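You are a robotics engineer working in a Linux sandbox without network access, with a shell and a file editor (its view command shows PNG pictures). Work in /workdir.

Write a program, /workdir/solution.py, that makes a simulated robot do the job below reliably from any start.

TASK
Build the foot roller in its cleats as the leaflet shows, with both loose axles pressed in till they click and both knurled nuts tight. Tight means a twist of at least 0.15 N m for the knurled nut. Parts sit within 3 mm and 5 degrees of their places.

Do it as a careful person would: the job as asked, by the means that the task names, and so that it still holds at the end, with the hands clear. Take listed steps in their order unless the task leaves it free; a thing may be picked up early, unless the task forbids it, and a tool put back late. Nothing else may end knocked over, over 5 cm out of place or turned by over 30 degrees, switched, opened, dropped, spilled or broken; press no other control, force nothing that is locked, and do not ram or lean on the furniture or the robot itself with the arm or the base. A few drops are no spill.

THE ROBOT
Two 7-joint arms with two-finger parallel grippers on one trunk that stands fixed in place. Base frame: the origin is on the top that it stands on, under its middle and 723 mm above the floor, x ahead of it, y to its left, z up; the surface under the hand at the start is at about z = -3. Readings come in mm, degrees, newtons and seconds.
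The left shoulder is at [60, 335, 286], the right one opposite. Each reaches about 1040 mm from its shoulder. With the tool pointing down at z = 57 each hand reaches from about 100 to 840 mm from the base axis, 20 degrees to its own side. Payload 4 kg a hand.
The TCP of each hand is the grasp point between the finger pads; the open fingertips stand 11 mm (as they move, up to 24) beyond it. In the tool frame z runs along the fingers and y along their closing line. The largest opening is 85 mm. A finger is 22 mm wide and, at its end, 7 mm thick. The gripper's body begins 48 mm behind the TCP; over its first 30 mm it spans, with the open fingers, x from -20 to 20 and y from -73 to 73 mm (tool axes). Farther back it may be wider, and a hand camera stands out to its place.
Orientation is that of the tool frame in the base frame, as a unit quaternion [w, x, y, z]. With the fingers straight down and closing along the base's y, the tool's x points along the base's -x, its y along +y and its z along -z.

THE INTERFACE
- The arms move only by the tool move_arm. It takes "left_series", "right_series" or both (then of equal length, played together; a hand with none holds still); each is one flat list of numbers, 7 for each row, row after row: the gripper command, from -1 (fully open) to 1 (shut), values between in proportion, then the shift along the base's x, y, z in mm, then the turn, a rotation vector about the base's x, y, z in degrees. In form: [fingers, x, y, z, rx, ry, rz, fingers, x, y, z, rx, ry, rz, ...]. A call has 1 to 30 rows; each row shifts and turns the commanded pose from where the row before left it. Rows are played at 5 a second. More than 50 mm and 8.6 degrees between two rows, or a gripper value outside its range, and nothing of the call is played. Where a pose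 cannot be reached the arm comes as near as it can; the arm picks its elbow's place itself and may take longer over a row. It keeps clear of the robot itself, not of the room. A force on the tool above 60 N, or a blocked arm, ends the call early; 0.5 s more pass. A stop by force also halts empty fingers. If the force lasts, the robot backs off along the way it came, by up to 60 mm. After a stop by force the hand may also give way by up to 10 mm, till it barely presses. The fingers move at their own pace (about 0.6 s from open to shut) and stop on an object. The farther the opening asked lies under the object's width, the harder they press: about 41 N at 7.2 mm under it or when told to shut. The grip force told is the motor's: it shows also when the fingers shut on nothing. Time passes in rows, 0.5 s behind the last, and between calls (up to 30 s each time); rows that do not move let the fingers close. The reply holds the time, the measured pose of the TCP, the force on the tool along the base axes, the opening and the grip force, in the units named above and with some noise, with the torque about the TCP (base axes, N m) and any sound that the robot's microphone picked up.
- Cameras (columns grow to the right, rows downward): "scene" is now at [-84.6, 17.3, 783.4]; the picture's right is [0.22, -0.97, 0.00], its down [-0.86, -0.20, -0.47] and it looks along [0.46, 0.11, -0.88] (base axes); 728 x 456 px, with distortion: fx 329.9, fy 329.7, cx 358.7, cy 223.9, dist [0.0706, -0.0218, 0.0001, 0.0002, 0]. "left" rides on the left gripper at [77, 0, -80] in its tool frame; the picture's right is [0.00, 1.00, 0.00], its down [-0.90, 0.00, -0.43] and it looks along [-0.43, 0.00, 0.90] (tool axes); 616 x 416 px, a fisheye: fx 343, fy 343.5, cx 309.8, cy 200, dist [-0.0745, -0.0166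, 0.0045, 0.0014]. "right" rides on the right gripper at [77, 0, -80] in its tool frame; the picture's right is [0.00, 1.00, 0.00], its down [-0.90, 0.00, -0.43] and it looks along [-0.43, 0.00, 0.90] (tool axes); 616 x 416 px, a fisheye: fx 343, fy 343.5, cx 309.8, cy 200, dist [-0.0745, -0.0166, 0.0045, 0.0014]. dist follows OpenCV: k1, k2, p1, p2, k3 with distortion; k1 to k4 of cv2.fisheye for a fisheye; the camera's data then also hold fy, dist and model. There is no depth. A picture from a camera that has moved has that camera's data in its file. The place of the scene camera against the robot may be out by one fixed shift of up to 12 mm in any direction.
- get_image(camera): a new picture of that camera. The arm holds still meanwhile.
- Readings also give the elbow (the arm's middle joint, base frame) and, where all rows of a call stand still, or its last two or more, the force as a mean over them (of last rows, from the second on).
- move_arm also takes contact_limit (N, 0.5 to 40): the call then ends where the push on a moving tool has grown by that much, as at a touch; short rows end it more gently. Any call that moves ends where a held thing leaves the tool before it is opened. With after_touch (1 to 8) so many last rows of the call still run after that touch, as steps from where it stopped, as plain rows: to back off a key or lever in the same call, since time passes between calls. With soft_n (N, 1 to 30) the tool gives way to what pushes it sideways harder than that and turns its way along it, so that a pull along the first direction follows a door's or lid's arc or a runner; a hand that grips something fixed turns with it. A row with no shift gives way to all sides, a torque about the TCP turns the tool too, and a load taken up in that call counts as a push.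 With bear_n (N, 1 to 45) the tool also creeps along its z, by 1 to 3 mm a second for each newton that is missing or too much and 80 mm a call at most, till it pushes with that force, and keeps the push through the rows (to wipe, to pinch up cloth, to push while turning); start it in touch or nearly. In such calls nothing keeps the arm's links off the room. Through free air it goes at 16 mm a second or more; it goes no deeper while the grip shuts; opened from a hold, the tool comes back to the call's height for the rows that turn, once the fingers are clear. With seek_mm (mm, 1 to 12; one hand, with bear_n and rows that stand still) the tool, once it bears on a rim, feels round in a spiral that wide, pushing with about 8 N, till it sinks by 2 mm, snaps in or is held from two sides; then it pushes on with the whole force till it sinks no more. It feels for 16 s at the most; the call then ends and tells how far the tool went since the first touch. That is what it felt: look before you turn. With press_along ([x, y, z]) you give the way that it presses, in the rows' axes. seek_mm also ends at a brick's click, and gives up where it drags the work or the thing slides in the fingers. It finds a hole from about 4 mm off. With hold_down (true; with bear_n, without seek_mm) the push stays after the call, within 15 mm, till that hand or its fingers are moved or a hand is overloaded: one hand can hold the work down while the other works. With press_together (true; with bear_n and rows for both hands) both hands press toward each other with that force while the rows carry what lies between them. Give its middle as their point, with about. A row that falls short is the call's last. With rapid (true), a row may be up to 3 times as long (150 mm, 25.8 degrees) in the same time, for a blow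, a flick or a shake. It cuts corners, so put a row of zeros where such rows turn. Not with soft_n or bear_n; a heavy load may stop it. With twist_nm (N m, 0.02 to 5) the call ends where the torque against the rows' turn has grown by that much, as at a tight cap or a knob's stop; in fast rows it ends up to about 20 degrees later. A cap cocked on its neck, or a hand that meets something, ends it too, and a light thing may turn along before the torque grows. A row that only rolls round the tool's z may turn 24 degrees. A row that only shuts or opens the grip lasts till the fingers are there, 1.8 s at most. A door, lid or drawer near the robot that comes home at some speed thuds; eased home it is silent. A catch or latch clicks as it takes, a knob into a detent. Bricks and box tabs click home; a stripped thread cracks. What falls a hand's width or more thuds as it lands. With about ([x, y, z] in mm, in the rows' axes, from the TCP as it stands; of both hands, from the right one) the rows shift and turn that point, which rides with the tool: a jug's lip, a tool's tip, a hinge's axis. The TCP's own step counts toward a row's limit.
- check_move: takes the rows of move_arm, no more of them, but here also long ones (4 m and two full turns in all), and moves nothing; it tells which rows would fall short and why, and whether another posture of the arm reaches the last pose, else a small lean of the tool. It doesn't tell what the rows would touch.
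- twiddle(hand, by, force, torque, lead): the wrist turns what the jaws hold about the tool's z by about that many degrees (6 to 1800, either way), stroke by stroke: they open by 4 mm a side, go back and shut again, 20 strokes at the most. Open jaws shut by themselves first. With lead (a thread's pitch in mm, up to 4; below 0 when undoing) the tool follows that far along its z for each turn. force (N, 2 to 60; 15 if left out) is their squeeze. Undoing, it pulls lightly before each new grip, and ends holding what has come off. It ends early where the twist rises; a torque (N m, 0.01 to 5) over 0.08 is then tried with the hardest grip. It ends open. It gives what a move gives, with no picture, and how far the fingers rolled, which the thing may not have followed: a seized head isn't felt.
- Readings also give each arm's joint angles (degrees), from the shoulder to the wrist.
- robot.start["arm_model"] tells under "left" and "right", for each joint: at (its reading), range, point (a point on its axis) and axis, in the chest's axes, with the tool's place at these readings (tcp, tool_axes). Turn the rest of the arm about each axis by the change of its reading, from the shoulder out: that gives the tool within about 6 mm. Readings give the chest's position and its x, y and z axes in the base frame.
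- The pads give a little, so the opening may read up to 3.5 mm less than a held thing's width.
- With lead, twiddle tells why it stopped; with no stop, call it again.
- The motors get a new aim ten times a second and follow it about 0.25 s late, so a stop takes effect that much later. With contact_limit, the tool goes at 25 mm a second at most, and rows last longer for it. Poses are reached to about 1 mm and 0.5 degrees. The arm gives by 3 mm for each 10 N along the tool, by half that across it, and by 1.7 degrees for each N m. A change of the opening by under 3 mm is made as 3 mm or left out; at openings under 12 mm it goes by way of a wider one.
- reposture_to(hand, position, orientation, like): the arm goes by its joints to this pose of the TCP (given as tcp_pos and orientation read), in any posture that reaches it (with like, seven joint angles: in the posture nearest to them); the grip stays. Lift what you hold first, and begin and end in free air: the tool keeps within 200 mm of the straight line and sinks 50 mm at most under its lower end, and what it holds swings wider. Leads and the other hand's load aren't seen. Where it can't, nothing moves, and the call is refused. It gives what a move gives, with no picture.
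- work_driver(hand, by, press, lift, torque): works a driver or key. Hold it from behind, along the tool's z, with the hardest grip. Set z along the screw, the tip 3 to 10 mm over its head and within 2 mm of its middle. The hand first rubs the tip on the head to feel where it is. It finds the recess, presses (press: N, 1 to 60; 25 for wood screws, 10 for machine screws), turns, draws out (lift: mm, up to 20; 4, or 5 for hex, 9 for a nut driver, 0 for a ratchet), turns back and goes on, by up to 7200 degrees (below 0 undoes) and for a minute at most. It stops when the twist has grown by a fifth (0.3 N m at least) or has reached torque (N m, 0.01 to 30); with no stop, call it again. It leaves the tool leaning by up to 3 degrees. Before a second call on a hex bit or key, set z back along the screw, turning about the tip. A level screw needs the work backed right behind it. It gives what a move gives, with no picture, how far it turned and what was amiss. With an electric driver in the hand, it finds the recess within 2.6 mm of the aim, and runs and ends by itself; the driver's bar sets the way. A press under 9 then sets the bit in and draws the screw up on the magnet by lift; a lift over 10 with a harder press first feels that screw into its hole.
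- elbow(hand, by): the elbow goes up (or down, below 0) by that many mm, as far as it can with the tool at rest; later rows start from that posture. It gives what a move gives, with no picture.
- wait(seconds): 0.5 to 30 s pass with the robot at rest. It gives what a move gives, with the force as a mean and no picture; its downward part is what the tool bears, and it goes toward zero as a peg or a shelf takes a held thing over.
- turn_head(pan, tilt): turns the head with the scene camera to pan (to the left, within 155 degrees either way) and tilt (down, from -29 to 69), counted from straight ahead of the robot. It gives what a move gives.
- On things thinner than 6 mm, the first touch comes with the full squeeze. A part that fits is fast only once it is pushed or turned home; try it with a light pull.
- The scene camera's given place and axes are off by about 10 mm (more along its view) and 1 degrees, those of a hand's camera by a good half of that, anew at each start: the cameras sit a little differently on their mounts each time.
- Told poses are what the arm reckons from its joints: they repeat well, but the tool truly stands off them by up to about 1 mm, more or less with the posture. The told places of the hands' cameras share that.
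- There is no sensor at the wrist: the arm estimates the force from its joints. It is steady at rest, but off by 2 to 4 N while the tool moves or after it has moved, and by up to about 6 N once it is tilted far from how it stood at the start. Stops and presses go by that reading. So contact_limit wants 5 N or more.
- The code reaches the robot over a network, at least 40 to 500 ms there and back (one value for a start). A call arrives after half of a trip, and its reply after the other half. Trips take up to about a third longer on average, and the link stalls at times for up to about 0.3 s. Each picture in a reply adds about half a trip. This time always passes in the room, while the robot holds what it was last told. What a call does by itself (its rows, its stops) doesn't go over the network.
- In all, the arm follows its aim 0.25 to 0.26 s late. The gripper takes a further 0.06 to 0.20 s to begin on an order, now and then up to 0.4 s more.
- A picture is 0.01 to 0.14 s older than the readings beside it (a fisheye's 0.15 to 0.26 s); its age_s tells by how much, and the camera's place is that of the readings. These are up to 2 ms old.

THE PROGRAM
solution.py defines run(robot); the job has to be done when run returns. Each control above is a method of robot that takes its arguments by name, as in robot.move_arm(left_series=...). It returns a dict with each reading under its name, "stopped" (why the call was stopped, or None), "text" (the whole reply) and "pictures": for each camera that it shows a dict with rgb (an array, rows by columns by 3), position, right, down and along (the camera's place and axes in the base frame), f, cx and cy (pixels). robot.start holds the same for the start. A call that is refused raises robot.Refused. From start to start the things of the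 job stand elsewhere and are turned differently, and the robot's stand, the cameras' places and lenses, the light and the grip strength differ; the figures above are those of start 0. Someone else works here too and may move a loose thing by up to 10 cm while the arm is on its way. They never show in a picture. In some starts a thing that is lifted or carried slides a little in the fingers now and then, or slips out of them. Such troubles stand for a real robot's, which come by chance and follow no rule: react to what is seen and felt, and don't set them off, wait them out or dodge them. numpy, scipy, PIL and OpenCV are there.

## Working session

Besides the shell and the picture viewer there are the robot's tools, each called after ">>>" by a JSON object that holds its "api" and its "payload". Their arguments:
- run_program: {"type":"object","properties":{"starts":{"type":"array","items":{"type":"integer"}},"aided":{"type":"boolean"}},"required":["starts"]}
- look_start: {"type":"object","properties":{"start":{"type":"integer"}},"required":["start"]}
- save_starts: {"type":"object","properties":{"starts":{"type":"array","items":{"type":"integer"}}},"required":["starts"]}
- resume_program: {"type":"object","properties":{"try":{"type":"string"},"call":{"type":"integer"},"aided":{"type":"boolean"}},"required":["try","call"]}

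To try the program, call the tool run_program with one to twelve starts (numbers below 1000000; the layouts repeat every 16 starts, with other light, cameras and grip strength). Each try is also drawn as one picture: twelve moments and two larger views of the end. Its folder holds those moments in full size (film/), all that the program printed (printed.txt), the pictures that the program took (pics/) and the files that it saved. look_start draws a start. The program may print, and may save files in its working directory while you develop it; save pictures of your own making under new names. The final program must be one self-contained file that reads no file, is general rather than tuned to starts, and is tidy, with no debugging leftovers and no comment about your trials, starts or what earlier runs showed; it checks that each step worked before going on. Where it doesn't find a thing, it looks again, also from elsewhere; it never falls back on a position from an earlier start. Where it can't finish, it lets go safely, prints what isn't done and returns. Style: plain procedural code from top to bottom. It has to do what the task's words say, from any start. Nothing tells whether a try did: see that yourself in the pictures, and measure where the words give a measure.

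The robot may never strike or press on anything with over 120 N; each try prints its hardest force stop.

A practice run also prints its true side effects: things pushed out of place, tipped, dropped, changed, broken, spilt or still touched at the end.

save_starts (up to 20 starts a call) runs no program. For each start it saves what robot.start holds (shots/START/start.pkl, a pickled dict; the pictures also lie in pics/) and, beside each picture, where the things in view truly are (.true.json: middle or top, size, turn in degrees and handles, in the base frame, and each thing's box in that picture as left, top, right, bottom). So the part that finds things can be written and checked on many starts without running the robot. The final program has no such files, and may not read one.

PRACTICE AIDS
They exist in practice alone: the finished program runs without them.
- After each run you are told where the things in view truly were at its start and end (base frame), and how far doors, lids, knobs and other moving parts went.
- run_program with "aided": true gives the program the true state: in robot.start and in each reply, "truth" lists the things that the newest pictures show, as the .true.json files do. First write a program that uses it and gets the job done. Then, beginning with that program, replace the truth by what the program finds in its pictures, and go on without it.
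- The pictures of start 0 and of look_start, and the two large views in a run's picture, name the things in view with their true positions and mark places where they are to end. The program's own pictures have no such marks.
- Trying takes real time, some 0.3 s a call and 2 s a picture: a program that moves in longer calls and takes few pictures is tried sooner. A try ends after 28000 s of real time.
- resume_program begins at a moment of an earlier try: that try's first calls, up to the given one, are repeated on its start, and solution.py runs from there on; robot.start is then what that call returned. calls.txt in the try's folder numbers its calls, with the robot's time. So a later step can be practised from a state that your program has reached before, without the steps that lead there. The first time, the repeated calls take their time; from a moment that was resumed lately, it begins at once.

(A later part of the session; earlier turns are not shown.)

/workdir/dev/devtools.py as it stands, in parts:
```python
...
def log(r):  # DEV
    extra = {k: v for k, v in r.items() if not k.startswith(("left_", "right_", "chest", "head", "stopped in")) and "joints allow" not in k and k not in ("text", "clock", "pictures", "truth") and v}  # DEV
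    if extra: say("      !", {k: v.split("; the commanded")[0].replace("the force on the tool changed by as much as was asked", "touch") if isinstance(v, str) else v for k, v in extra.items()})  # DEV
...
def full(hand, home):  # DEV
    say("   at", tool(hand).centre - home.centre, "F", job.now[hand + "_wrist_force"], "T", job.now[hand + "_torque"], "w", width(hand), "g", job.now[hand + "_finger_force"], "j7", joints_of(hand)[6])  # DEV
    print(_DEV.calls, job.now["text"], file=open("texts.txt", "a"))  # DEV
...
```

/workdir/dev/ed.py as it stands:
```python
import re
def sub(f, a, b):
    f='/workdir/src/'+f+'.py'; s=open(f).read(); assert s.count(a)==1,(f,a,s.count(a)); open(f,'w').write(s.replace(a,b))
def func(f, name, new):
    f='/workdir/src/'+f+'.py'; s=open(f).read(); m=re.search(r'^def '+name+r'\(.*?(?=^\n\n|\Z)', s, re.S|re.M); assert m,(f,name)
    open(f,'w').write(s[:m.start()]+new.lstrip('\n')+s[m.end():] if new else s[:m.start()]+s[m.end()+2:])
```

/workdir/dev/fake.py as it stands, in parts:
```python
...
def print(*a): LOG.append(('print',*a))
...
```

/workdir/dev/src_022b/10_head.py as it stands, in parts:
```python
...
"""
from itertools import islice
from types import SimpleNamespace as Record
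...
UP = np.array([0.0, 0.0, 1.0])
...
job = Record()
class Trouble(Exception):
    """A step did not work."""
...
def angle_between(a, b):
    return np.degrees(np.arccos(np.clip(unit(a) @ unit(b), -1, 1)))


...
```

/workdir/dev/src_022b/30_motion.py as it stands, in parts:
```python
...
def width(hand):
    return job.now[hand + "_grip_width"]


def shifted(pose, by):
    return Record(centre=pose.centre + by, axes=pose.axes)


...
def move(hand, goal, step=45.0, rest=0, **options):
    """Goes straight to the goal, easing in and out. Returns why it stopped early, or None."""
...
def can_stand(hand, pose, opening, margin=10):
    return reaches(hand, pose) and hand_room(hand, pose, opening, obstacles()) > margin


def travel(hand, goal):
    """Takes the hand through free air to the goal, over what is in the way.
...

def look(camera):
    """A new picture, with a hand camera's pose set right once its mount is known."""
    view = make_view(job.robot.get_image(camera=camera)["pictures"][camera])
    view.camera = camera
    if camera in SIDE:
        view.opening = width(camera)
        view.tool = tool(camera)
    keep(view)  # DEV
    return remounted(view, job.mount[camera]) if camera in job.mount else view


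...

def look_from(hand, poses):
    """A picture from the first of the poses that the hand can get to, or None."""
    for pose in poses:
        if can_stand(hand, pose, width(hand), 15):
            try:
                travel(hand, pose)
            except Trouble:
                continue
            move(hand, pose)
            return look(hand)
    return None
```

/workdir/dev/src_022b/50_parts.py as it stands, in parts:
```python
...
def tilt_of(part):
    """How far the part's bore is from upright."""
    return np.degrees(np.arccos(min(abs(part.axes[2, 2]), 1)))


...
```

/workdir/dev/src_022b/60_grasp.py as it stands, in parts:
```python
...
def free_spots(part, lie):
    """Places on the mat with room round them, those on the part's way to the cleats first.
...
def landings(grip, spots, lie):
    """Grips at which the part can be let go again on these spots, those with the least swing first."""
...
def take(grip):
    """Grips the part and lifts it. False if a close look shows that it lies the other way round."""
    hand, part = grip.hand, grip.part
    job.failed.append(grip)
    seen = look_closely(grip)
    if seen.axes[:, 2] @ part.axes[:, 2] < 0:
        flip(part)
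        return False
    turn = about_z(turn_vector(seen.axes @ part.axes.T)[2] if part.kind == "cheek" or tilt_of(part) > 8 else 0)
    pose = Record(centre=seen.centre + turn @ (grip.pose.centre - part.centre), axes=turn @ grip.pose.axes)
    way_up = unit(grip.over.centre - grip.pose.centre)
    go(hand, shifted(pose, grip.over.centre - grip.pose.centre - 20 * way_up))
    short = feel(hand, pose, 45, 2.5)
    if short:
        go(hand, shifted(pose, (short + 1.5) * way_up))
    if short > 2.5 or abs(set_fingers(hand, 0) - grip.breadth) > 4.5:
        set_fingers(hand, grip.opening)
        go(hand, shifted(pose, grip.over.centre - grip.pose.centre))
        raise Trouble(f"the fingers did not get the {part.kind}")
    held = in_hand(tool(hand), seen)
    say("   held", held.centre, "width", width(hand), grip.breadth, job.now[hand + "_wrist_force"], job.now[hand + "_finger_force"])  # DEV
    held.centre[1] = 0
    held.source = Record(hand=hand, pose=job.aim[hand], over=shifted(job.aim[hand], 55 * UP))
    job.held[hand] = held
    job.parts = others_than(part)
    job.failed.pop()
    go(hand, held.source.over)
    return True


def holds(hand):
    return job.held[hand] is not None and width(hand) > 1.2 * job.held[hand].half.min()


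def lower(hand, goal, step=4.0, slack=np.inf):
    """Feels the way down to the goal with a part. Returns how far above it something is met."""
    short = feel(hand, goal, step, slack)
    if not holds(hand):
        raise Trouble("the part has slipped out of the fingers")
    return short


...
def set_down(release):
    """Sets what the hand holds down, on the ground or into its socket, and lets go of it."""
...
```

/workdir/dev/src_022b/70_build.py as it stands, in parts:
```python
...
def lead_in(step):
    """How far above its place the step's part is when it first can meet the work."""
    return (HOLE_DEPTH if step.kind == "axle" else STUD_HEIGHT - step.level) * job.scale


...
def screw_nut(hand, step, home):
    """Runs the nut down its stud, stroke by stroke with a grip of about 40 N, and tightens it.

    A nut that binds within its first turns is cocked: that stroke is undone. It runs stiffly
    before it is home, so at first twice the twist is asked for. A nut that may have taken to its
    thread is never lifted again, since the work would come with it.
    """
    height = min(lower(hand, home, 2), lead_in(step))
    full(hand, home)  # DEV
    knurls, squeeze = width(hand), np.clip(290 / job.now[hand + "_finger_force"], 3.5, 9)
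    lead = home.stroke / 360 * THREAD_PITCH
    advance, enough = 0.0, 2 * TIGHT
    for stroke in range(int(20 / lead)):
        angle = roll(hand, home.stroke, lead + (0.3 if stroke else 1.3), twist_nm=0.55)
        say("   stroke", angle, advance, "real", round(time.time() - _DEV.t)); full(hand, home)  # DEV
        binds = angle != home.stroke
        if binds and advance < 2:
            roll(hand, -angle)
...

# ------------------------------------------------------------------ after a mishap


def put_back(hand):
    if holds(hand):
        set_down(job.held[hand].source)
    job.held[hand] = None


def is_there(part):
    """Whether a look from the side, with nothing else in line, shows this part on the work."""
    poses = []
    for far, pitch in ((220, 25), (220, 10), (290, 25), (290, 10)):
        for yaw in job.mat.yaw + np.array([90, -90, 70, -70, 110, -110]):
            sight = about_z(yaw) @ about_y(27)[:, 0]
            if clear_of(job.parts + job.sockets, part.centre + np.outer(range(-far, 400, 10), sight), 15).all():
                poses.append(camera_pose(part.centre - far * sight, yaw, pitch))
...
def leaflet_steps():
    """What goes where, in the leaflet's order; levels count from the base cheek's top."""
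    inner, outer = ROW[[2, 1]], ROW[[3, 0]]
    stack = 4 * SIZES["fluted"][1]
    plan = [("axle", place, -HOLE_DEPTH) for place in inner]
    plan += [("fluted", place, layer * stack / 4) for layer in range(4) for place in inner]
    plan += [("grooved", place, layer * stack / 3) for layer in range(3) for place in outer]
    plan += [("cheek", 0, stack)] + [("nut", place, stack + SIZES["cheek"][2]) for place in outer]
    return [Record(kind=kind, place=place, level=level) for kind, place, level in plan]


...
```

```bash
cd /workdir && cat src/50_parts.py
```

```text
# ------------------------------------------------------------------ finding the parts

def make_part(kind, centre, axis=UP):
    """A part of this job's size. The axis points to its top; for a cheek it runs along its length."""
    size = np.array(SIZES[kind]) * job.scale
    part = (box(centre, about_z(heading(axis)), size / 2) if kind == "cheek"
            else cylinder(centre, unit(axis), size[0] / 2, size[1]))
    part.kind, part.identity, part.doubtful = kind, object(), False
    return part


def count_of(kind, things):
    return sum(thing.kind == kind for thing in things)


def tilt_of(part):
    """How far the part's bore is from upright."""
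    return np.degrees(np.arccos(min(abs(part.axes[2, 2]), 1)))


def outline(view, solid):
    """Points round the solid's outline as the view has it, and the way out from each."""
    if len(solid.half) == 2:
        narrower, shorter = TAPERS.get(solid.kind, (0, 0))
        local = np.vstack([radius * ring(UP, 30) + end * half * UP for end in (-1, 1)
                           for radius, half in (solid.half - [narrower, 0], solid.half - [0, shorter])])
    else:
        local = solid.half * [(x, y, z) for x in (-1, 1) for y in (-1, 1) for z in (-1, 1)]
    corners = from_frame(solid, local)
    sight, toward = unit(solid.centre - view.centre), corners - view.centre
    flat = toward @ np.column_stack(across(sight)) / (toward @ sight)[:, None]
    loop = corners[cv2.convexHull(flat.astype(np.float32), returnPoints=False).ravel()]
    sides = np.roll(loop, -1, axis=0) - loop
    ends = np.cumsum(length(sides))
    at = np.arange(0.5, ends[-1], np.sqrt(ends[-1]) / 4.5)
    side = np.searchsorted(ends, at)
    points = loop[side] + sides[side] - unit(sides[side]) * (ends[side] - at)[:, None]
    out = unit(np.cross(sides[side], points - view.centre))
    return points, out * np.sign(np.sum(out * (points - solid.centre), axis=1))[:, None]


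def bore_rims(view, part):
    """Points round the mouths of the part's bores that face the view, and the way in from each."""
    normal = part.axes[:, 2] * np.sign(part.axes[:, 2] @ (view.centre - part.centre))
    places = ROW * job.scale if part.kind == "cheek" else [0.0]
    spokes = np.tile(ring(normal, 20), (len(places), 1))
    mouths = part.centre + part.half[-1] * normal + np.outer(np.repeat(places, 20), part.axes[:, 0])
    points = mouths + BORES[part.kind] / 2 * job.scale * spokes
    inward = unit(np.cross(np.cross(normal, spokes), points - view.centre))
    facing = unit(view.centre - mouths) @ normal > 0.5
    return points[facing], (inward * -np.sign(np.sum(inward * spokes, axis=1))[:, None])[facing]


def mark_work(view):
    """Marks where the view shows the work in its cleats: no outline can be told against that."""
    view.work = np.zeros(view.red.shape, np.float32)
    for solid in job.fixed:
        points, out = outline(view, solid)
        cv2.fillPoly(view.work, [project(view, points + 2 * out).round().astype(np.int32)], 1)
    return view


def in_the_open(view, points):
    """Which points are in sight, neither in line with the work nor down behind the mat's edge."""
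    pixels, level = project(view, points), job.mat.centre[2]
    behind = (points[..., 2] < level - 4) & (ground_level(on_level(view, pixels, level)) > job.table)
    return in_sight(view, pixels) & (sample(view.work, pixels) < 0.5) & ~behind


def edges(view, points, ways, reach, onto_ground):
    """How far along each way the wood or brass ends; NaN where no such edge is seen."""
    steps = np.arange(-reach - 3, reach + 3, 0.25)
    pixels = project(view, points[:, None] + steps[:, None] * ways[:, None])
    per_pixel = 1 / np.mean(length(pixels[:, 1] - pixels[:, 0]))
    fall = -ndimage.gaussian_filter1d(sample(view.tint, pixels), 0.7 * per_pixel, axis=1, order=1)
    fall *= per_pixel * (np.abs(steps) <= reach) * in_sight(view, pixels)
    if onto_ground:
        warmth = sample(view.warmth, pixels)
        inner, outer = (np.roll(warmth, int(round(by * per_pixel)), axis=1) for by in (2, -2.5))
        fall *= (inner > outer + 0.12) & (outer < 0.1 + 0.12 * inner)
    return np.where(fall.max(axis=1) > 1.5, steps[np.argmax(fall, axis=1)], np.nan)


def fit_part(part, views, reaches, play=(20, 20, 0.15, 0.01, 0.01, 20)):
    """The part moved onto its edges in the views, by about play (shift, turn) at the most.

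    The result's "match" is the share of its edges in sight that the pictures bear out.
    """
    fitted = Record(**vars(part))
    give = np.array([*play[:3], *np.radians(play[3:]), 0.5])
    total = np.zeros(7)
    fitted.match = 0.0
    for reach in reaches:
        rows, offsets = [], []
        for view in views:
            traces = [(*outline(view, fitted), True)]
            if part.kind in BORES and reach <= 3:
                traces.append((*bore_rims(view, fitted), False))
            for points, ways, onto_ground in traces:
                if len(points):
                    seen = in_the_open(view, points)
                    offsets.append(edges(view, points, ways, reach, onto_ground)[seen])
                    rows.append(np.column_stack([ways, np.cross(points - fitted.centre, ways),
                                                 np.ones(len(ways))])[seen])
        rows, offsets = np.vstack(rows), np.concatenate(offsets)
        expected, found = len(offsets), ~np.isnan(offsets)
        if found.sum() < 12:
            fitted.match = 0.0
            break
        rows, offsets, step = rows[found], offsets[found], np.zeros(7)
        for tolerance in reach * np.array([1, 0.5, 0.3]):
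            weighted = rows.T / (1 + ((offsets - rows @ step) / tolerance) ** 2)
            step = np.linalg.solve(weighted @ rows + np.diag(give**-2), weighted @ offsets - total / give**2)
        total[:6] += step[:6]
        fitted.centre = fitted.centre + step[:3]
        fitted.axes = turn_matrix(np.degrees(step[3:6])) @ fitted.axes
        fitted.match = np.sum(np.abs(offsets - rows @ step) < 0.7) / expected * (abs(step[6]) < 1.2)
        fitted.grow = step[6]  # DEV
    return fitted


def ground_level(points):
    """The height of the mat, or else the table, under the points."""
    on_mat = (np.abs(to_frame(job.mat, points)[..., :2]) < job.mat.half).all(axis=-1)
    return np.where(on_mat, job.mat.centre[2], job.table)


def occupied(views, cells, heights):
    """Which cells look like wood or brass, at these heights, in nearly all views that show them."""
    seen, warm = np.zeros((2, *cells.shape[:-1]))
    for height in heights:
        points = cells + height * UP
        for view in views:
            pixels = project(view, points)
            shown = in_sight(view, pixels) & (unit(view.centre - points)[..., 2] > 0.6)
            seen += shown
            warm[shown] += sample(view.warmth, pixels[shown]) > 0.16
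    return (warm >= 2 * len(heights)) & (warm > 0.79 * seen) & (distance(job.leaflet, cells) > 0)


def views_of(views, point, count=5):
    """The nearest views that show the point with some room round it."""
    near = point + 22 * ring(UP, 6)
    showing = [view for view in views if in_sight(view, project(view, near)).all()]
    return sorted(showing, key=lambda view: length(view.centre - point))[:count]


def hue(views, point):
    """How yellow (above 0) or red the thing at the point is, against the bare table."""
    hues = []
    for view in views:
        spokes = ring(unit(point - view.centre), 12)
        own = project(view, point + np.vstack([5 * spokes, 9 * spokes]))
        near = point + np.vstack([radius * ring(UP, 16) for radius in (35, 50)])
        bare = sample(view.warmth, project(view, near)) < 0.15
        if bare.any():
            ground = sample(view.greenness, project(view, near)) - 0.12 * (ground_level(near) > job.table)
            hues.append(np.median((sample(view.greenness, own) - np.median(ground[bare]))
                                  / np.maximum(sample(view.warmth, own), 0.2)))
    return np.median(hues) if hues else 0.0


def resting(kind, point, axis=UP, level=None):
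    """A round part that rests with its axis so on this level, or else on the ground at the point."""
    part = make_part(kind, point, axis)
    slant = np.radians(tilt_of(part))
    height = part.half @ [np.sin(slant), np.cos(slant)]
    part.centre = np.array([*point[:2], height + (ground_level(point) if level is None else level)])
    return part


def settled(part):
    """The part set squarely on the ground, if it seems to stand or lie nearly so."""
    if part.kind != "cheek":
        square = part.axes[:, 2] * (UP if tilt_of(part) < 45 else 1 - UP)
        return part if 8 < tilt_of(part) < 82 else resting(part.kind, part.centre, square)
    flat = make_part("cheek", [*part.centre[:2], ground_level(part.centre) + part.half[2]], part.axes[:, 0])
    ends = part.centre[2] + np.array([-1, 1]) * part.half[0] * part.axes[2, 0]
    return flat if tilt_of(part) < 10 and np.abs(ends - flat.centre[2]).max() < 5 else part


def ways_to_rest(kind, point):
    """A part at this point standing on end, lying on its side, and tipped off any step beside it."""
    spokes = ring(UP, 12) @ job.mat.axes.T
    ways = []
    for level in set(ground_level(point + 10 * spokes)):
        axes = [UP, *spokes[:6]]
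        raised = ~clear_of([mat_solid()] + job.fixed, [*point[:2], level + 5] + 30 * spokes, 0)
        if raised.any():
            off = -unit(spokes[raised].sum(axis=0))
            axes += [UP + np.tan(np.radians(tilt)) * off for tilt in (26, 36, 46, -56)]
        ways += [resting(kind, point, axis, level) for axis in axes]
    return ways


def red_limit(hues):
    """The hue that parts the red, fluted rollers from the pale parts: each are about half of all."""
    middle = np.sort(hues)[len(hues) // 4:len(hues) - len(hues) // 4]
    widest = np.argmax(np.diff(middle))
    return middle[widest:widest + 2].mean()


def likelihood(part):
    """A fitted part's match; a little more if it stands upright, and less if it reaches into the mat."""
    sunk = max(-2 - gap(part_balls(part), [mat_solid()]), 0)
    return part.match + 0.04 * (tilt_of(part) < 8) - 0.04 * sunk


def round_part_at(views, point):
    """The roller or nut that best explains the views at this place, however it lies; or None."""
    views = views_of(views, point)
    if len(views) < 2:
        return None
    kinds = {"fluted"} if hue(views, point) < job.red_limit else {"grooved", "nut"}
    kinds &= {step.kind for step in job.steps}
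    tried = [fit_part(part, views, (8, 5, 3, 2)) for kind in kinds for part in ways_to_rest(kind, point)]
    return max(tried, key=likelihood, default=None)


def flip(part):
    part.axes = part.axes @ about_y(180)


def hole_at_top(views, nut):
    """Whether the end that is taken for the nut's top is the one that is dark in the middle."""
    votes = []
    for view in views_of(views, nut.centre, 8):
        facing = unit(view.centre - nut.centre) @ nut.axes[:, 2]
        normal = nut.axes[:, 2] * np.sign(facing)
        face = nut.centre + nut.half[1] * normal
        if unit(view.centre - face) @ normal > 0.4:
            middle, rim = (sample(view.green, project(view, face + radius * ring(normal, 12)))
                           for radius in (2.2, 8))
            shade = np.percentile(middle, 25) / np.median(rim)
            votes.append(facing * np.clip((0.8 - shade) / 0.15, -1, 2))
    nut.votes = np.array(votes)  # DEV
    return sum(votes) > 0.4


def width_at(view, axle, along):
    """How wide the axle looks at this distance from its middle; NaN where it is out of sight."""
    aside = unit(np.cross(axle.axes[:, 2], view.centre - axle.centre))
    frame = Record(centre=axle.centre, axes=np.column_stack([axle.axes[:, 2], aside, UP]))
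    pixels = project(view, from_frame(frame, grid(along + np.arange(-1.5, 2), np.arange(-10, 10.1, 0.25))))
    profile = sample(view.tint, pixels).mean(axis=0)
    wood = profile > (profile.max() + min(profile[[0, -1]])) / 2
    return 0.25 * wood.sum() if in_sight(view, pixels).all() else np.nan


def blunt_at_top(views, axle):
    """Whether the end that is taken for the axle's top is the blunt one, not the tapered one."""
    end = axle.half[1] - 3
    votes = [width_at(view, axle, end) - width_at(view, axle, -end) for view in views_of(views, axle.centre)]
    axle.votes = np.array(votes)  # DEV
    return np.nansum(np.clip(votes, -1, 1)) > 0


def long_part_in(views, cells, mask, kind):
    """The cheek, or an axle, that lies flat within the mask; or None."""
    span, breadth = np.sort(SIZES[kind])[::-1][:2] * job.scale
    offsets = grid(np.arange(-120, 121, CELL), np.arange(-120, 121, CELL))
    best = (0.6, None, None)
    for yaw in range(0, 180, 3):
        along, aside = np.abs(offsets @ about_z(yaw)).transpose(2, 0, 1)[:2]
        inside = (along < span / 2) & (aside < breadth / 2 - 1)
        beside = (along < span / 2 + 14) & (aside < breadth / 2 + 14) & ~inside
        shape = (inside / inside.sum() - 0.4 * beside / beside.sum()).astype(np.float32)
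        score = cv2.filter2D(mask.astype(np.float32), -1, shape, borderType=cv2.BORDER_CONSTANT)
        if score.max() > best[0]:
            best = (score.max(), cells[score > score.max() - 1e-4][0], yaw + job.mat.yaw)
    _, centre, yaw = best
    if centre is None or len(views_of(views, centre)) < 2:
        return None
    part = fit_part(make_part(kind, centre, about_z(yaw)[:, 0]), views_of(views, centre), (8, 6, 4, 3, 2),
                    (20, 20, 20, 30, 30, 30))
    if part.match < 0.35:
        return None
    say("   long", kind, part.centre, part.axes[2], part.match)  # DEV
    return settled(part) if kind == "cheek" else part


def peaks(cells, mask, least):
    """The middles of the mask's round patches that are at least so far from its border."""
    depth = ndimage.gaussian_filter(ndimage.distance_transform_edt(mask), 1) * CELL
    found = []
    while depth.max() > least and len(found) < 40:
        found.append(cells.reshape(-1, 3)[np.argmax(depth)])
        depth[length(cells[..., :2] - found[-1][:2]) < depth.max() + 11] = 0
    return found


def clear_of(solids, cells, margin):
    mask = np.ones(cells.shape[:-1], bool)
    for solid in solids:
        mask &= distance(solid, cells) > margin
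    return mask


def standing_axles(views, cells):
    """The axles that stand in their sockets. A socket is noted as a fixed thing."""
    axles = []
    mask = occupied(views, cells, (40, 65, 90, 115)) & (distance(job.base, cells) > 15)
    for point in peaks(cells, mask, 2.2):
        near = views_of(views, point + 70 * UP)
        if len(near) >= 2:
            axle = fit_part(resting("axle", point), near, (5, 3, 2))
            if axle.match > 0.27 and clear_of(axles, axle.centre, 15):
                axles.append(axle)
                foot = axle.centre - axle.half[1] * UP
                if clear_of(job.sockets, foot, 3):
                    job.sockets.append(post(foot, 16.5 * job.scale, 25))
    return axles


def find_parts(views, middle, half):
    """All loose parts within a rectangle that is set square to the mat."""
    cells = from_frame(Record(centre=middle, axes=job.mat.axes),
                       grid(np.arange(-half[0], half[0], CELL), np.arange(-half[1], half[1], CELL)))
    cells[..., 2] = ground_level(cells)
    views = [mark_work(view) for view in views]
    parts = standing_axles(views, cells)
    mask = ndimage.binary_closing(occupied(views, cells, [7]), iterations=4)
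    cells += 7 * UP
    mask &= clear_of(job.fixed + job.sockets, cells, 4)
    for kind in ("cheek", "axle"):
        part = long_part_in(views, cells, mask, kind)
        if part is not None:
            parts.append(part)
            mask &= distance(part, cells * [1, 1, 0] + part.centre * UP) > 4
    points = peaks(cells, mask, 6.5)
    if len(points) > 11 and len(job.steps) == len(leaflet_steps()):
        job.red_limit = red_limit([hue(views_of(views, point), point) for point in points])
        say("   hues", np.sort([hue(views_of(views, point), point) for point in points]), job.red_limit)  # DEV
    found = filter(None, (round_part_at(views, point) for point in points))
    for part in sorted(found, key=lambda part: -part.match):
        spare = count_of(part.kind, parts) >= count_of(part.kind, job.steps)
        if part.match > (0.45 if spare else 0.25) and clear_of(parts + job.fixed, part.centre, 6):
            part.hue = hue(views_of(views, part.centre), part.centre)  # DEV
            part.doubtful = tilt_of(part) > 8
            parts.append(part)
        else: say("   poor", part.kind, part.centre, "match", part.match, "grow", getattr(part, "grow", 0), "tilt", tilt_of(part))  # DEV
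    for part in parts:
        if ((part.kind == "nut" and hole_at_top(views, part))
                or (part.kind == "axle" and tilt_of(part) > 8 and blunt_at_top(views, part))):
            flip(part)
    for part in parts: say("   seen", part.kind, part.centre, "match", getattr(part, "match", ""), "grow", getattr(part, "grow", ""), "hue", getattr(part, "hue", ""), "tilt", tilt_of(part), part.axes[:, 2] if part.kind in ONE_WAY_UP else "", getattr(part, "votes", ""))  # DEV
    return parts
```

```bash
cd /workdir && cat dev/nuts.py; python3 - <<'E'
import re,glob
rows=[]
for d in sorted(glob.glob('/workdir/runs/02[0-2]_start*')):
    t=open(d+'/log.txt').read()
    s=float(re.search(r'scale ([\d.]+)',t).group(1))
    L=t.split('\n'); innut=False; first=False; out=[]
    for l in L:
        if 'STEP' in l: innut=' nut ' in l
        if innut and ' held ' in l: first=True
        if innut and first and '   at ' in l:
            v=re.search(r'at \[([^\]]*)\]',l).group(1).split(); out.append(round(float(v[2])-10*s,1)); first=False
    print(d[-11:],s,out)
E
```

```text
import glob,re,sys
for d in sorted(glob.glob('runs/'+sys.argv[1]+'*')):
    L=open(d+'/log.txt').read().split('\n'); out=None; p=False
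    for i,l in enumerate(L):
        if 'STEP 17' in l or 'STEP 18' in l: p=True; print(); print(d[5:],l.split()[4],end=': ')
        if not p: continue
        if 'hover' in l: print(l.split()[4][0].upper(),end=' ')
        if ' held ' in l: print('g'+l.split()[-1].split('.')[0],end=' ')
        if ' at [' in l and 'stroke' not in L[i-1]: print('h'+re.search(r'at \[(.*?)\]',l)[1].split()[2],end=' ')
        if 'stroke' in l:
            a=float(l.split('stroke')[1].split()[0]); print('.' if a==288 else f'({a:.0f}@{l.split("stroke")[1].split()[1]})',end='')
        if 'twist' in l and 'twist' not in L[i+1]: n=0; 
        if 'borne' in l:
            k=1
            while 'twist' in L[i-k]: k+=1
            print(f'[n{k-1} b{l.split()[-1]}]',end='')
        if 'TROUBLE' in l: print(' T:'+l.split('TROUBLE')[1][:22],end=' ')
        if 'does not take' in l: p=False
020_start10 0.98 [-2.5, -10.1]
020_start11 0.98 []
020_start12 0.94 []
020_start13 0.97 [-2.6]
020_start14 0.99 [-0.5, -1.0]
020_start15 0.94 [-3.4, -2.9]
020_start16 0.96 [-2.7, -2.0]
/020_start5 0.93 []
/020_start6 0.93 []
/020_start7 0.96 [-2.2, -1.4]
/020_start8 0.94 [-0.7]
/020_start9 0.98 [-3.2, -3.0]
021_start10 0.98 [-2.0, -4.5]
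021_start11 0.98 [-2.7, 1.4]
021_start12 0.94 [-3.3, -2.8]
021_start13 0.97 [-2.7, -2.6]
021_start17 1.0 [-2.9, -2.5]
021_start18 1.0 [-1.0, -1.4]
021_start19 0.95 [-3.1, -3.2]
021_start20 0.94 [-0.6, -0.4]
/021_start5 0.93 [-2.6, -2.6]
/021_start6 0.93 [-2.1, -2.3]
/021_start7 0.96 [-2.0, -1.7]
/021_start8 0.94 [-0.8, -0.7]
022_start12 0.94 [-2.7, -2.7]
022_start18 1.0 [-1.3, -1.5]
022_start23 0.96 [-1.7, -1.8]
022_start25 0.98 [-3.1, -3.0]
022_start26 0.98 [-3.7, -1.7]
022_start28 0.94 [-2.8, -2.3]
022_start29 0.97 []
022_start30 0.99 [2.0, -0.8, -0.6]
022_start31 0.94 [-3.4, -3.6]
022_start32 0.96 [-2.4, -1.8]
022_start33 1.0 [-3.5, -3.2]
022_start34 1.0 [-1.4, -1.3]
```

```bash
cd /workdir && grep -n "STEP 1[78]" -A22 runs/022_start30/log.txt | cut -c1-220 | head -70; tail -30 runs/022_start29/log.txt | cut -c1-200
```

```text
119:[807 c368 v52] STEP 17 nut 78.0 124 real 1361
120-[816 c373 v53]    hover right nut [ 517.78 -303.08   10.76] moved [-2.87  0.99  0.  ] match 0.59 grow 0.55 grip -3.49 0.0 [ 0.    0.   20.77] 6.64
121-[821 c376 v53]    held [-0.4   0.3  20.74] width 26.7 25.42 [1.5, 0.1, 1.3] 60.8
122-[836 c380 v53]       ! {'stopped': 'stopped in row 11 (right hand): touch'}
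123-[836 c380 v53]    at [ 0.22  1.45 11.86] F [0.4, -1.1, 1.7] T [0.1, 0.13, 0.1] w 26.7 g 60.7 j7 142.6
124-[841 c381 v53]    stroke 288.0 0.0 real 1485
125-[841 c381 v53]    at [-0.28  0.05 11.36] F [-0.4, -1.5, 4.5] T [0.18, 0.17, 0.06] w 26.7 g 60.7 j7 -96.6
126-[843 c382 v53]       ! {'heard': 'thud'}
127-[851 c386 v53] TROUBLE the nut has fallen off its stud
128-[908 c426 v65]    seen nut [441.3  404.1   12.51] match 0.65 grow -0.42 hue 0.31 tilt 90.0 [-0.02  1.    0.  ] [ 0.28  0.45 -0.67 -0.28 -1.1  -1.01]
129-[908 c426 v65]    seen nut [409.08 -75.37  24.61] match 0.62 grow -0.27 hue 0.32 tilt 0.0 [-0.  0.  1.] [-0.97 -0.97 -0.94 -0.94 -0.86 -0.86 -0.72 -0.79]
130-[926 c433 v66]    hover left nut [409.5  -76.53  24.61] moved [ 0.42 -1.16  0.  ] match 1.0 grow 0.43 grip -63.49 0.0 [ 0.    0.   20.77] 1.56
131-[931 c436 v66]    held [-0.11  0.06 20.49] width 27.7 25.42 [1.7, 1.1, 0.5] 60.6
132-[948 c442 v66]       ! {'stopped': 'stopped in row 12 (left hand): touch'}
133-[948 c442 v66]    at [0.11 0.48 9.11] F [1.1, 1.9, -0.3] T [-0.17, 0.11, -0.06] w 27.7 g 60.9 j7 -142.9
134-[953 c443 v66]    stroke 288.0 0.0 real 1724
135-[953 c443 v66]    at [-0.59  0.68  7.91] F [-2.9, 1.3, -0.2] T [-0.32, 0.02, -0.09] w 27.7 g 60.5 j7 93.8
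136-[966 c448 v66]    stroke 288.0 1.0 real 1850
137-[966 c448 v66]    at [0.61 0.38 6.61] F [1.7, 0.5, -0.5] T [-0.14, 0.05, -0.05] w 27.7 g 24.4 j7 97.3
138-[978 c453 v66]    stroke 288.0 2.0 real 1963
139-[978 c453 v66]    at [0.11 0.68 5.91] F [0.1, 0.7, -1.1] T [0.01, 0.05, -0.18] w 26.7 g 21.0 j7 98.7
140-[991 c458 v66]    stroke 288.0 3.0 real 2086
141-[991 c458 v66]    at [ 0.11 -0.52  4.71] F [0.5, 2.1, -0.9] T [-0.2, 0.05, -0.11] w 27.7 g 23.0 j7 97.1
--
156:[1096 c519 v66] STEP 18 nut -78.0 124 real 3034
157-[1162 c536 v70]    near nut [441.3  404.1   12.51] [-0.02  1.    0.  ] 0.65 -> nut [441.54 403.22  12.58] [0. 1. 0.] 0.47 [67, 68, 69, 70] []
158-[1162 c536 v70]    shift nut tilt 90.0 to [414.34 321.85  40.71] 0.0
159-[1171 c540 v71]    hover left nut [441.87 402.51  12.59] moved [ 0.33 -0.71  0.  ] match 0.84 grow 0.53 grip 89.72 0.0 [ 0.    0.   14.34] 2.83
160-[1176 c543 v71]    held [-0.7  -0.13 15.01] width 26.7 25.42 [0.2, 1.5, 1.1] 60.7
161-[1185 c548 v71]    shift nut tilt 90.0 to [418.89 279.12  37.03] -55.0
162-[1194 c552 v72]    hover left nut [414.06 320.32  26.38] moved [-0.02 -1.16  0.01] match 1.0 grow 0.82 grip 86.46 35.0 [-2.    0.   18.84] 1.84
163-[1198 c555 v72]    held [-1.63  0.26 18.88] width 26.7 25.42 [0.1, 2.3, -0.5] 60.7
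164-[1228 c566 v73]    hover left nut [412.26 292.12  24.58] moved [ 0.31 -0.23  0.  ] match 1.0 grow 0.35 grip -3.49 0.0 [ 0.    0.   20.77] 7.35
165-[1232 c569 v73]    held [ 0.35  0.3  20.32] width 27.1 25.42 [-0.1, 3.0, -0.1] 61.6
166-[1247 c573 v73]       ! {'stopped': 'stopped in row 12 (left hand): touch'}
167-[1247 c573 v73]    at [-0.06  0.55  9.28] F [0.8, 2.8, 0.2] T [-0.39, 0.06, -0.08] w 26.7 g 60.9 j7 -144.1
168-[1252 c574 v73]    stroke 288.0 0.0 real 3384
169-[1252 c574 v73]    at [0.34 0.15 8.08] F [0.9, 3.0, 2.2] T [-0.12, -0.01, -0.07] w 26.7 g 60.3 j7 83.4
170-[1264 c579 v73]    stroke 288.0 1.0 real 3490
171-[1264 c579 v73]    at [ 0.44 -0.25  6.68] F [1.5, 1.7, 0.2] T [-0.22, 0.08, -0.16] w 27.7 g 35.9 j7 87.1
172-[1276 c584 v73]    stroke 288.0 2.0 real 3586
173-[1276 c584 v73]    at [ 0.14 -0.05  6.28] F [0.2, 2.7, 0.0] T [-0.27, 0.33, -0.25] w 27.1 g 24.2 j7 85.9
174-[1289 c589 v73]    stroke 288.0 3.0 real 3695
175-[1289 c589 v73]    at [ 0.04 -0.15  4.48] F [-0.1, 2.5, 0.3] T [-0.28, 0.19, 0.0] w 27.7 g 29.4 j7 85.6
176-[1302 c594 v73]    stroke 288.0 4.0 real 3803
177-[1302 c594 v73]    at [-0.26  0.25  3.48] F [-0.1, 2.2, -0.3] T [-0.25, 0.14, -0.01] w 27.7 g 30.1 j7 85.6
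178-[1314 c599 v73]    stroke 288.0 5.0 real 3902
[585 c293 v49]    refused left [ 18.4  -5.1   2.1 130.1   1.    0.    1.4] [ -7.6   28.12   0.52 133.76 -62.92 -33.09   6.52]
[585 c293 v49]    refused left [ 18.4  -5.1   2.1 130.1   1.    0.    1.4] [ -7.6   25.32   0.52 133.55 -66.02 -32.89  10.83]
[586 c294 v49]       ! {'stops so far': '1, the hardest at 76 N'}
[586 c294 v49]    refused left [ 18.5  -9.4   1.8 122.4   0.8  12.    1.4] [ -7.58  24.25   0.45 131.62 -66.07 -29.89  10.83]
[586 c294 v49] TROUBLE the left hand has no clear way there
[586 c294 v49]    refused left [ 18.5  -9.4   1.8 122.4   0.8  12.    1.4] [ -7.58  27.04   0.45 131.83 -62.97 -30.09   6.52]
[586 c294 v49]    refused left [ 18.5  -9.4   1.8 122.4   0.8  12.    1.4] [ -7.58  24.25   0.45 131.62 -66.07 -29.89  10.83]
[586 c294 v49]    refused left [ 18.5  -9.4   1.8 122.4   0.8  12.    1.4] [ -7.58  24.25   0.45 131.62 -66.07 -29.89  10.83]
[586 c294 v49] TROUBLE the left hand has no clear way there
[586 c294 v49]    refused left [ 18.5  -9.4   1.8 122.4   0.8  12.    1.4] [ -7.58  27.04   0.45 131.83 -62.97 -30.09   6.52]
[586 c294 v49]    refused left [ 18.5  -9.4   1.8 122.4   0.8  12.    1.4] [ -7.58  24.25   0.45 131.62 -66.07 -29.89  10.83]
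[586 c294 v49]    refused left [ 18.5  -9.4   1.8 122.4   0.8  12.    1.4] [ -7.58  24.25   0.45 131.62 -66.07 -29.89  10.83]
[586 c294 v49] TROUBLE the left hand has no clear way there
[586 c294 v49]    refused left [ 18.5  -9.4   1.8 122.4   0.8  12.    1.4] [ -7.58  27.04   0.45 131.83 -62.97 -30.09   6.52]
[586 c294 v49]    refused left [ 18.5  -9.4   1.8 122.4   0.8  12.    1.4] [ -7.58  24.25   0.45 131.62 -66.07 -29.89  10.83]
[586 c294 v49]    refused left [ 18.5  -9.4   1.8 122.4   0.8  12.    1.4] [ -7.58  24.25   0.45 131.62 -66.07 -29.89  10.83]
[586 c294 v49] TROUBLE the left hand has no clear way there
[586 c294 v49]    refused left [ 18.5  -9.4   1.8 122.4   0.8  12.    1.4] [ -7.58  27.04   0.45 131.83 -62.97 -30.09   6.52]
[586 c294 v49]    refused left [ 18.5  -9.4   1.8 122.4   0.8  12.    1.4] [ -7.58  24.25   0.45 131.62 -66.07 -29.89  10.83]
[586 c294 v49]    refused left [ 18.5  -9.4   1.8 122.4   0.8  12.    1.4] [ -7.58  24.25   0.45 131.62 -66.07 -29.89  10.83]
[586 c294 v49] TROUBLE the left hand has no clear way there
[586 c294 v49]    refused left [ 18.5  -9.4   1.8 122.4   0.8  12.    1.4] [ -7.58  27.04   0.45 131.83 -62.97 -30.09   6.52]
[586 c294 v49]    refused left [ 18.5  -9.4   1.8 122.4   0.8  12.    1.4] [ -7.58  24.25   0.45 131.62 -66.07 -29.89  10.83]
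[586 c294 v49]    refused left [ 18.5  -9.4   1.8 122.4   0.8  12.    1.4] [ -7.58  24.25   0.45 131.62 -66.07 -29.89  10.83]
[586 c294 v49] TROUBLE the left hand has no clear way there
[586 c294 v49]    refused left [ 18.5  -9.4   1.8 122.4   0.8  12.    1.4] [ -7.58  27.04   0.45 131.83 -62.97 -30.09   6.52]
[586 c294 v49]    refused left [ 18.5  -9.4   1.8 122.4   0.8  12.    1.4] [ -7.58  24.25   0.45 131.62 -66.07 -29.89  10.83]
[586 c294 v49]    refused left [ 18.5  -9.4   1.8 122.4   0.8  12.    1.4] [ -7.58  24.25   0.45 131.62 -66.07 -29.89  10.83]
[594 c295 v49]       ! {'stops so far': '1, the hardest at 76 N'}
[594 c295 v49] DONE 10 left, real 1083
```

```bash
cd /workdir && grep "STEP 18" -A16 runs/021_start11/log.txt | cut -c1-200; python3 dev/nuts.py 021_start11; python3 dev/nuts.py 020_start10; echo;  grep "STEP 18" -A16 runs/020_start10/log.txt | cut -c1-200
```

```text
[1645 c785 v115] STEP 18 nut -78.0 124 real 2729
[1659 c792 v116]    hover right nut [503.95 -93.1   17.74] moved [ 0.95 -0.04 -0.  ] match 0.82 grow -0.03 grip 8.43 0.0 [ 0.    0.   20.65] 7.05
[1666 c795 v116]    held [ 0.08  0.26 21.26] width 27.2 25.11 [0.0, 0.2, 1.5] 49.7
[1678 c800 v116]       ! {'stopped': 'stopped in row 11 (right hand): touch'}
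[1678 c800 v116]    at [-0.2   0.17 11.23] F [-0.1, -0.9, 1.0] T [0.29, -0.46, 0.01] w 27.2 g 49.5 j7 11.4
[1682 c801 v116]    stroke 156.0 0.0 real 2829
[1682 c801 v116]    at [ 0.   -0.33  9.73] F [-0.3, -1.4, 1.0] T [0.22, -0.31, 0.07] w 27.2 g 50.4 j7 -117.4
[1692 c806 v116]    stroke 156.0 0.54 real 2902
[1692 c806 v116]    at [-0.3   0.37  8.83] F [1.9, -0.4, 0.2] T [0.43, -0.17, 0.05] w 26.8 g 37.9 j7 -118.2
[1702 c811 v116]    stroke 156.0 1.08 real 2960
[1702 c811 v116]    at [-0.6   0.07  8.33] F [-2.0, -2.1, 1.2] T [0.32, -0.51, 0.14] w 26.4 g 29.6 j7 -118.1
[1712 c816 v116]    stroke 156.0 1.63 real 3021
[1712 c816 v116]    at [-0.5   0.17  8.03] F [1.0, -1.1, 0.0] T [0.38, -0.32, 0.01] w 27.2 g 43.3 j7 -118.3
[1721 c821 v116]    stroke 156.0 2.17 real 3093
[1721 c821 v116]    at [-0.6   0.27  7.33] F [-1.0, -1.1, 1.7] T [0.35, -0.42, -0.03] w 27.2 g 39.0 j7 -118.0
[1731 c826 v116]    stroke 156.0 2.71 real 3153
[1731 c826 v116]    at [-1.    0.17  6.83] F [-1.6, -1.3, -0.2] T [0.56, -0.38, 0.14] w 27.2 g 43.1 j7 -118.0

021_start11 17: L g50 gtool'} gone)  T: the left arm was stop L g50 h7.11 ........[n10 b0.67]
021_start11 18: R g49 h11.23 (156@0.0)(156@0.54)(156@1.08)(156@1.63)(156@2.17)(156@2.71)(156@3.25)(156@3.79)(156@4.33)(156@4.88)(156@5.42)(156@5.96)(156@6.5)(153@7.04)[n10 b0.43](71@7.57)[n10 b0.12](156@7.82)(156@8.36)(27@8.9)[n10 b0.56]
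020_start10 17: R g71 h7.28 ..(288@2.0).(38@3.0)[n14 b0.01]...(5@6.13)[n14 b0.03](19@6.15)[n14 b0.02].(85@7.22)[n14 b0.24](7@7.51)[n14 b0.22](7@7.53)[n14 b0.13] T: the nut does not take 
```

```bash
cd /workdir && python3 - <<'E'
exec(open('dev/ed.py').read())
sub('10_head','from itertools import islice','from itertools import chain, islice')
sub('30_motion','''def look(camera):''','''def gets_to(hand, goal):
    """Travels to the goal if it can. Returns whether it got there."""
    try:
        travel(hand, goal)
    except Trouble:
        return False
    return True


def look(camera):''')
func('30_motion','look_from','''
def look_from(hand, poses):
    """A picture from the first of the poses that the hand can get to, or None."""
    for pose in poses:
        if can_stand(hand, pose, width(hand), 15) and gets_to(hand, pose):
            move(hand, pose)
            return look(hand)
    return None
''')
sub('60_grasp','''    held.source = Record(hand=hand, pose=job.aim[hand], over=shifted(job.aim[hand], 55 * UP))
''','''    held.source = Record(hand=hand, part=seen, pose=job.aim[hand], over=shifted(job.aim[hand], 55 * UP),
                         offset=grip.offset, breadth=grip.breadth, then=angle_between(pose.axes[:, 0], UP) - 90)
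''')
sub('70_build','''# ------------------------------------------------------------------ after a mishap


''','''# ------------------------------------------------------------------ after a mishap

''')
func('70_build','put_back','''
def put_back(hand):
    """Sets what the hand holds down where it came from or, if there is no way there, on a free spot."""
    if not holds(hand):
        job.held[hand] = None
        return
    source = job.held[hand].source
    lie = 90 if tilt_of(source.part) > 45 else 0
    for release in chain([source], islice(landings(source, free_spots(source.part, lie), lie), 0, 60, 5)):
        if holds(hand) and gets_to(hand, release.over):
            return set_down(release)
    raise Trouble(f"the {source.part.kind} could not be put back")
''')
sub('70_build','''    height = min(lower(hand, home, 2), lead_in(step))
    full(hand, home)  # DEV
''','''    height = lower(hand, home, 2)
    full(hand, home)  # DEV
    if height > lead_in(step) + 0.8 and not step.retaken:
        step.retaken = True
        raise Trouble("the nut does not go over its stud")
    height = min(height, lead_in(step))
''')
sub('70_build','Record(kind=kind, place=place, level=level) for','Record(kind=kind, place=place, level=level, retaken=False) for')
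sub('70_build','''    A nut that binds within its first turns is cocked: that stroke is undone. It runs stiffly
    before it is home, so at first twice the twist is asked for. A nut that may have taken to its
    thread is never lifted again, since the work would come with it.
''','''    A nut that lands on the stud's end has shifted in the fingers, and is taken anew. One that binds
    within its first turns is cocked: that stroke is undone. It runs stiffly before it is home, so
    at first twice the twist is asked for. A nut that may have taken to its thread is never lifted
    again, since the work would come with it.
''')
E
tail -5 src/30_motion.py; grep -n "c278\|c279\|c28[0-9]" runs/022_start29/log.txt | cut -c1-200 | head; sed -n '276,290p' runs/022_start29/trace.txt | cut -c1-260; grep -n "TROUBLE\|shift\|refused" runs/022_start26/log.txt | cut -c1-200; ls runs/022_start26/c*.pkl | tr '\n' ' ' | sed 's/runs.022_start26.//g'
```

```text
            move(hand, pose)
            return look(hand)
    return None


84:[551 c278 v48] STEP 9 fluted -26.0 81.0 real 1025
85:[551 c278 v48]    shift fluted tilt 90.0 to [257.56 548.39  38.44] 45.0
86:[564 c283 v49]    hover left fluted [327.3  643.72  16.09] moved [ 0.95 -0.5  -0.  ] match 0.75 grow -0.2 grip 95.56 -45.0 [ 2.    0.   15.22] 2.45
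87:[568 c286 v49]    held [ 2.12  0.22 15.6 ] width 34.7 33.05 [1.1, 3.1, -0.3] 47.8
276 548.1 real 1022 move_arm {'contact_limit': 8.5} left [332.9, 252.7, 139.7] [-2.9, 3.2, 1.0] [-0.34, -0.4, 0.02] 33.1 [15.4, 12.4, 0.0, 129.5, -0.2, 38.1, -18.7] stopped in row 19 (left hand): the force on the tool changed by as much as was asked; the comma
277 549.2 real 1024 move_arm {} left [332.9, 252.7, 139.6] [-2.5, 3.2, 0.4] [-0.31, -0.34, 0.03] 47.2 [15.4, 12.4, 0.0, 129.6, -0.2, 38.1, -18.7] None
278 550.6 real 1025 move_arm {} left [332.9, 252.2, 218.0] [-1.5, 3.0, -0.6] [-0.23, -0.21, -0.09] 47.2 [15.3, 3.4, -0.2, 121.2, -0.1, 55.4, -18.8] None
279 556.8 real 1034 reposture_to {'hand': 'left'} left [514.6, 193.5, 347.9] [-5.8, 4.0, 0.0] [-0.23, -0.4, -0.1] 47.2 [18.5, -5.1, 1.9, 129.8, -2.4, 0.5, -2.4] None
280 560.7 real 1037 reposture_to {'hand': 'left'} left [483.7, 544.7, 136.0] [-1.1, 5.2, -0.3] [-0.35, -0.25, -0.32] 47.2 [-6.4, 28.0, 2.5, 133.3, -64.0, -31.9, 5.5] None
281 562.5 real 1038 reposture_to {'hand': 'left'} left [327.2, 631.8, 80.5] [-2.1, 3.4, -2.3] [0.2, -0.32, -0.32] 47.2 [-14.5, 39.2, 2.5, 134.9, -84.8, -42.7, 8.0] None
282 563.5 real 1039 move_arm {} left [327.3, 631.7, 80.4] [-2.1, 3.5, -2.3] [0.19, -0.31, -0.32] 47.2 [-14.5, 39.2, 2.5, 134.8, -84.8, -42.7, 8.1] None
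283 None real 1040 get_image {'camera': 'left'} right None None None None None None
284 564.7 real 1041 move_arm {} left [327.6, 631.8, 60.2] [-0.8, 3.2, -1.5] [0.05, -0.16, -0.2] 47.2 [-14.7, 43.1, 2.4, 135.3, -79.5, -43.2, 1.8] None
285 566.7 real 1042 move_arm {'contact_limit': 8.5} left [328.0, 631.2, 25.4] [1.0, 3.2, -0.6] [-0.03, 0.2, -0.06] 47.2 [-14.9, 49.8, 1.9, 134.7, -73.6, -44.8, -6.8] None
286 568.0 real 1043 move_arm {} left [328.1, 631.2, 25.6] [1.1, 3.1, -0.3] [-0.08, 0.16, -0.04] 34.7 [-14.9, 49.8, 1.9, 134.8, -73.6, -44.8, -6.7] None
287 569.4 real 1044 move_arm {} left [328.2, 631.0, 81.1] [0.6, 4.1, -0.5] [-0.26, 0.05, 0.01] 34.7 [-14.4, 39.1, 2.5, 135.3, -83.7, -42.7, 7.7] None
288 574.0 real 1051 reposture_to {'hand': 'left'} left [568.2, 337.9, 249.3] [-3.1, 4.5, -0.2] [-0.22, -0.13, -0.38] 34.7 [4.0, 11.5, 0.2, 132.0, -30.8, -15.7, 0.9] None
289 576.3 real 1054 reposture_to {'hand': 'left'} left [517.0, 201.4, 347.1] [-1.1, 15.6, -1.2] [-0.8, -0.22, -1.1] 34.7 [17.3, -5.0, 1.7, 129.8, -2.7, 0.4, 0.6] None
290 577.9 real 1056 reposture_to {'hand': 'left'} left [514.2, 310.2, 276.8] [-1.6, 14.8, -5.4] [-1.12, -0.52, -0.86] 34.7 [11.8, 0.3, 10.2, 129.9, -8.1, 7.2, -0.2] stopped (left hand): the force on the tool passed its limit at 76 N (the readings are from afte
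48:[267 c141 v31] TROUBLE the fluted is not where it was
78:[406 c218 v46] TROUBLE the left hand was stopped (stopped in row 4 (left hand): the held thing left the tool; the commanded pose is now the measured one)
114:[633 c320 v66]    shift fluted tilt 90.0 to [361.64 398.27  37.13] 30.0
133:[754 c378 v71] TROUBLE the left arm was stopped (stopped (left hand): the held thing left the tool; the commanded pose is now the measured one)
155:[931 c478 v90]    shift grooved tilt 90.0 to [244.05 -45.39  35.19] -45.0
192:[1269 c639 v98]    shift nut tilt 90.0 to [540.   348.24  37.34] 0.0
195:[1292 c651 v99]    shift nut tilt 90.0 to [521.93 306.83  33.13] -60.0
198:[1315 c661 v100]    refused left [ 33.3  -5.1  -0.3 130.1  -4.5  -0.2 -13.7] [ 38.14  50.13   0.   124.01 -88.58 -59.68   6.77]
199:[1315 c661 v100]    refused left [ 33.3  -5.1  -0.3 130.1  -4.5  -0.2 -13.7] [ 38.14  48.19   0.   124.24 -89.58 -59.65   8.75]
200:[1316 c662 v100]    refused left [ 33.8  -9.4   0.8 122.6   1.9  11.7 -19.9] [ 38.14  48.19   0.   124.24 -89.58 -59.65   8.75]
201:[1316 c662 v100] TROUBLE the left hand has no clear way there
204:[1399 c721 v116]    shift nut tilt 90.0 to [521.09 330.34  33.13] -60.0
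208:[1446 c739 v118] TROUBLE the nut is not where it was
213:[1523 c791 v131] TROUBLE the left arm was stopped (stopped (left hand): the held thing left the tool; the commanded pose is now the measured one)
216:[1602 c846 v147]    shift nut tilt 90.0 to [317.46 183.99  37.54] 0
219:[1626 c859 v148]    shift nut tilt 90.0 to [356.51 187.79  35.62] -45.0
c104.pkl c110.pkl c119.pkl c124.pkl c134.pkl c137.pkl c141.pkl c193.pkl c196.pkl c206.pkl c210.pkl c218.pkl c270.pkl c273.pkl c281.pkl c284.pkl c292.pkl c295.pkl c303.pkl c306.pkl c343.pkl c346.pkl c356.pkl c359.pkl c367.pkl c370.pkl c378.pkl c431.pkl c434.pkl c442.pkl c445.pkl c458.pkl c461.pkl c502.pkl c505.pkl c518.pkl c521.pkl c532.pkl c622.pkl c662.pkl c739.pkl c791.pkl c883.pkl c94.pkl 
```

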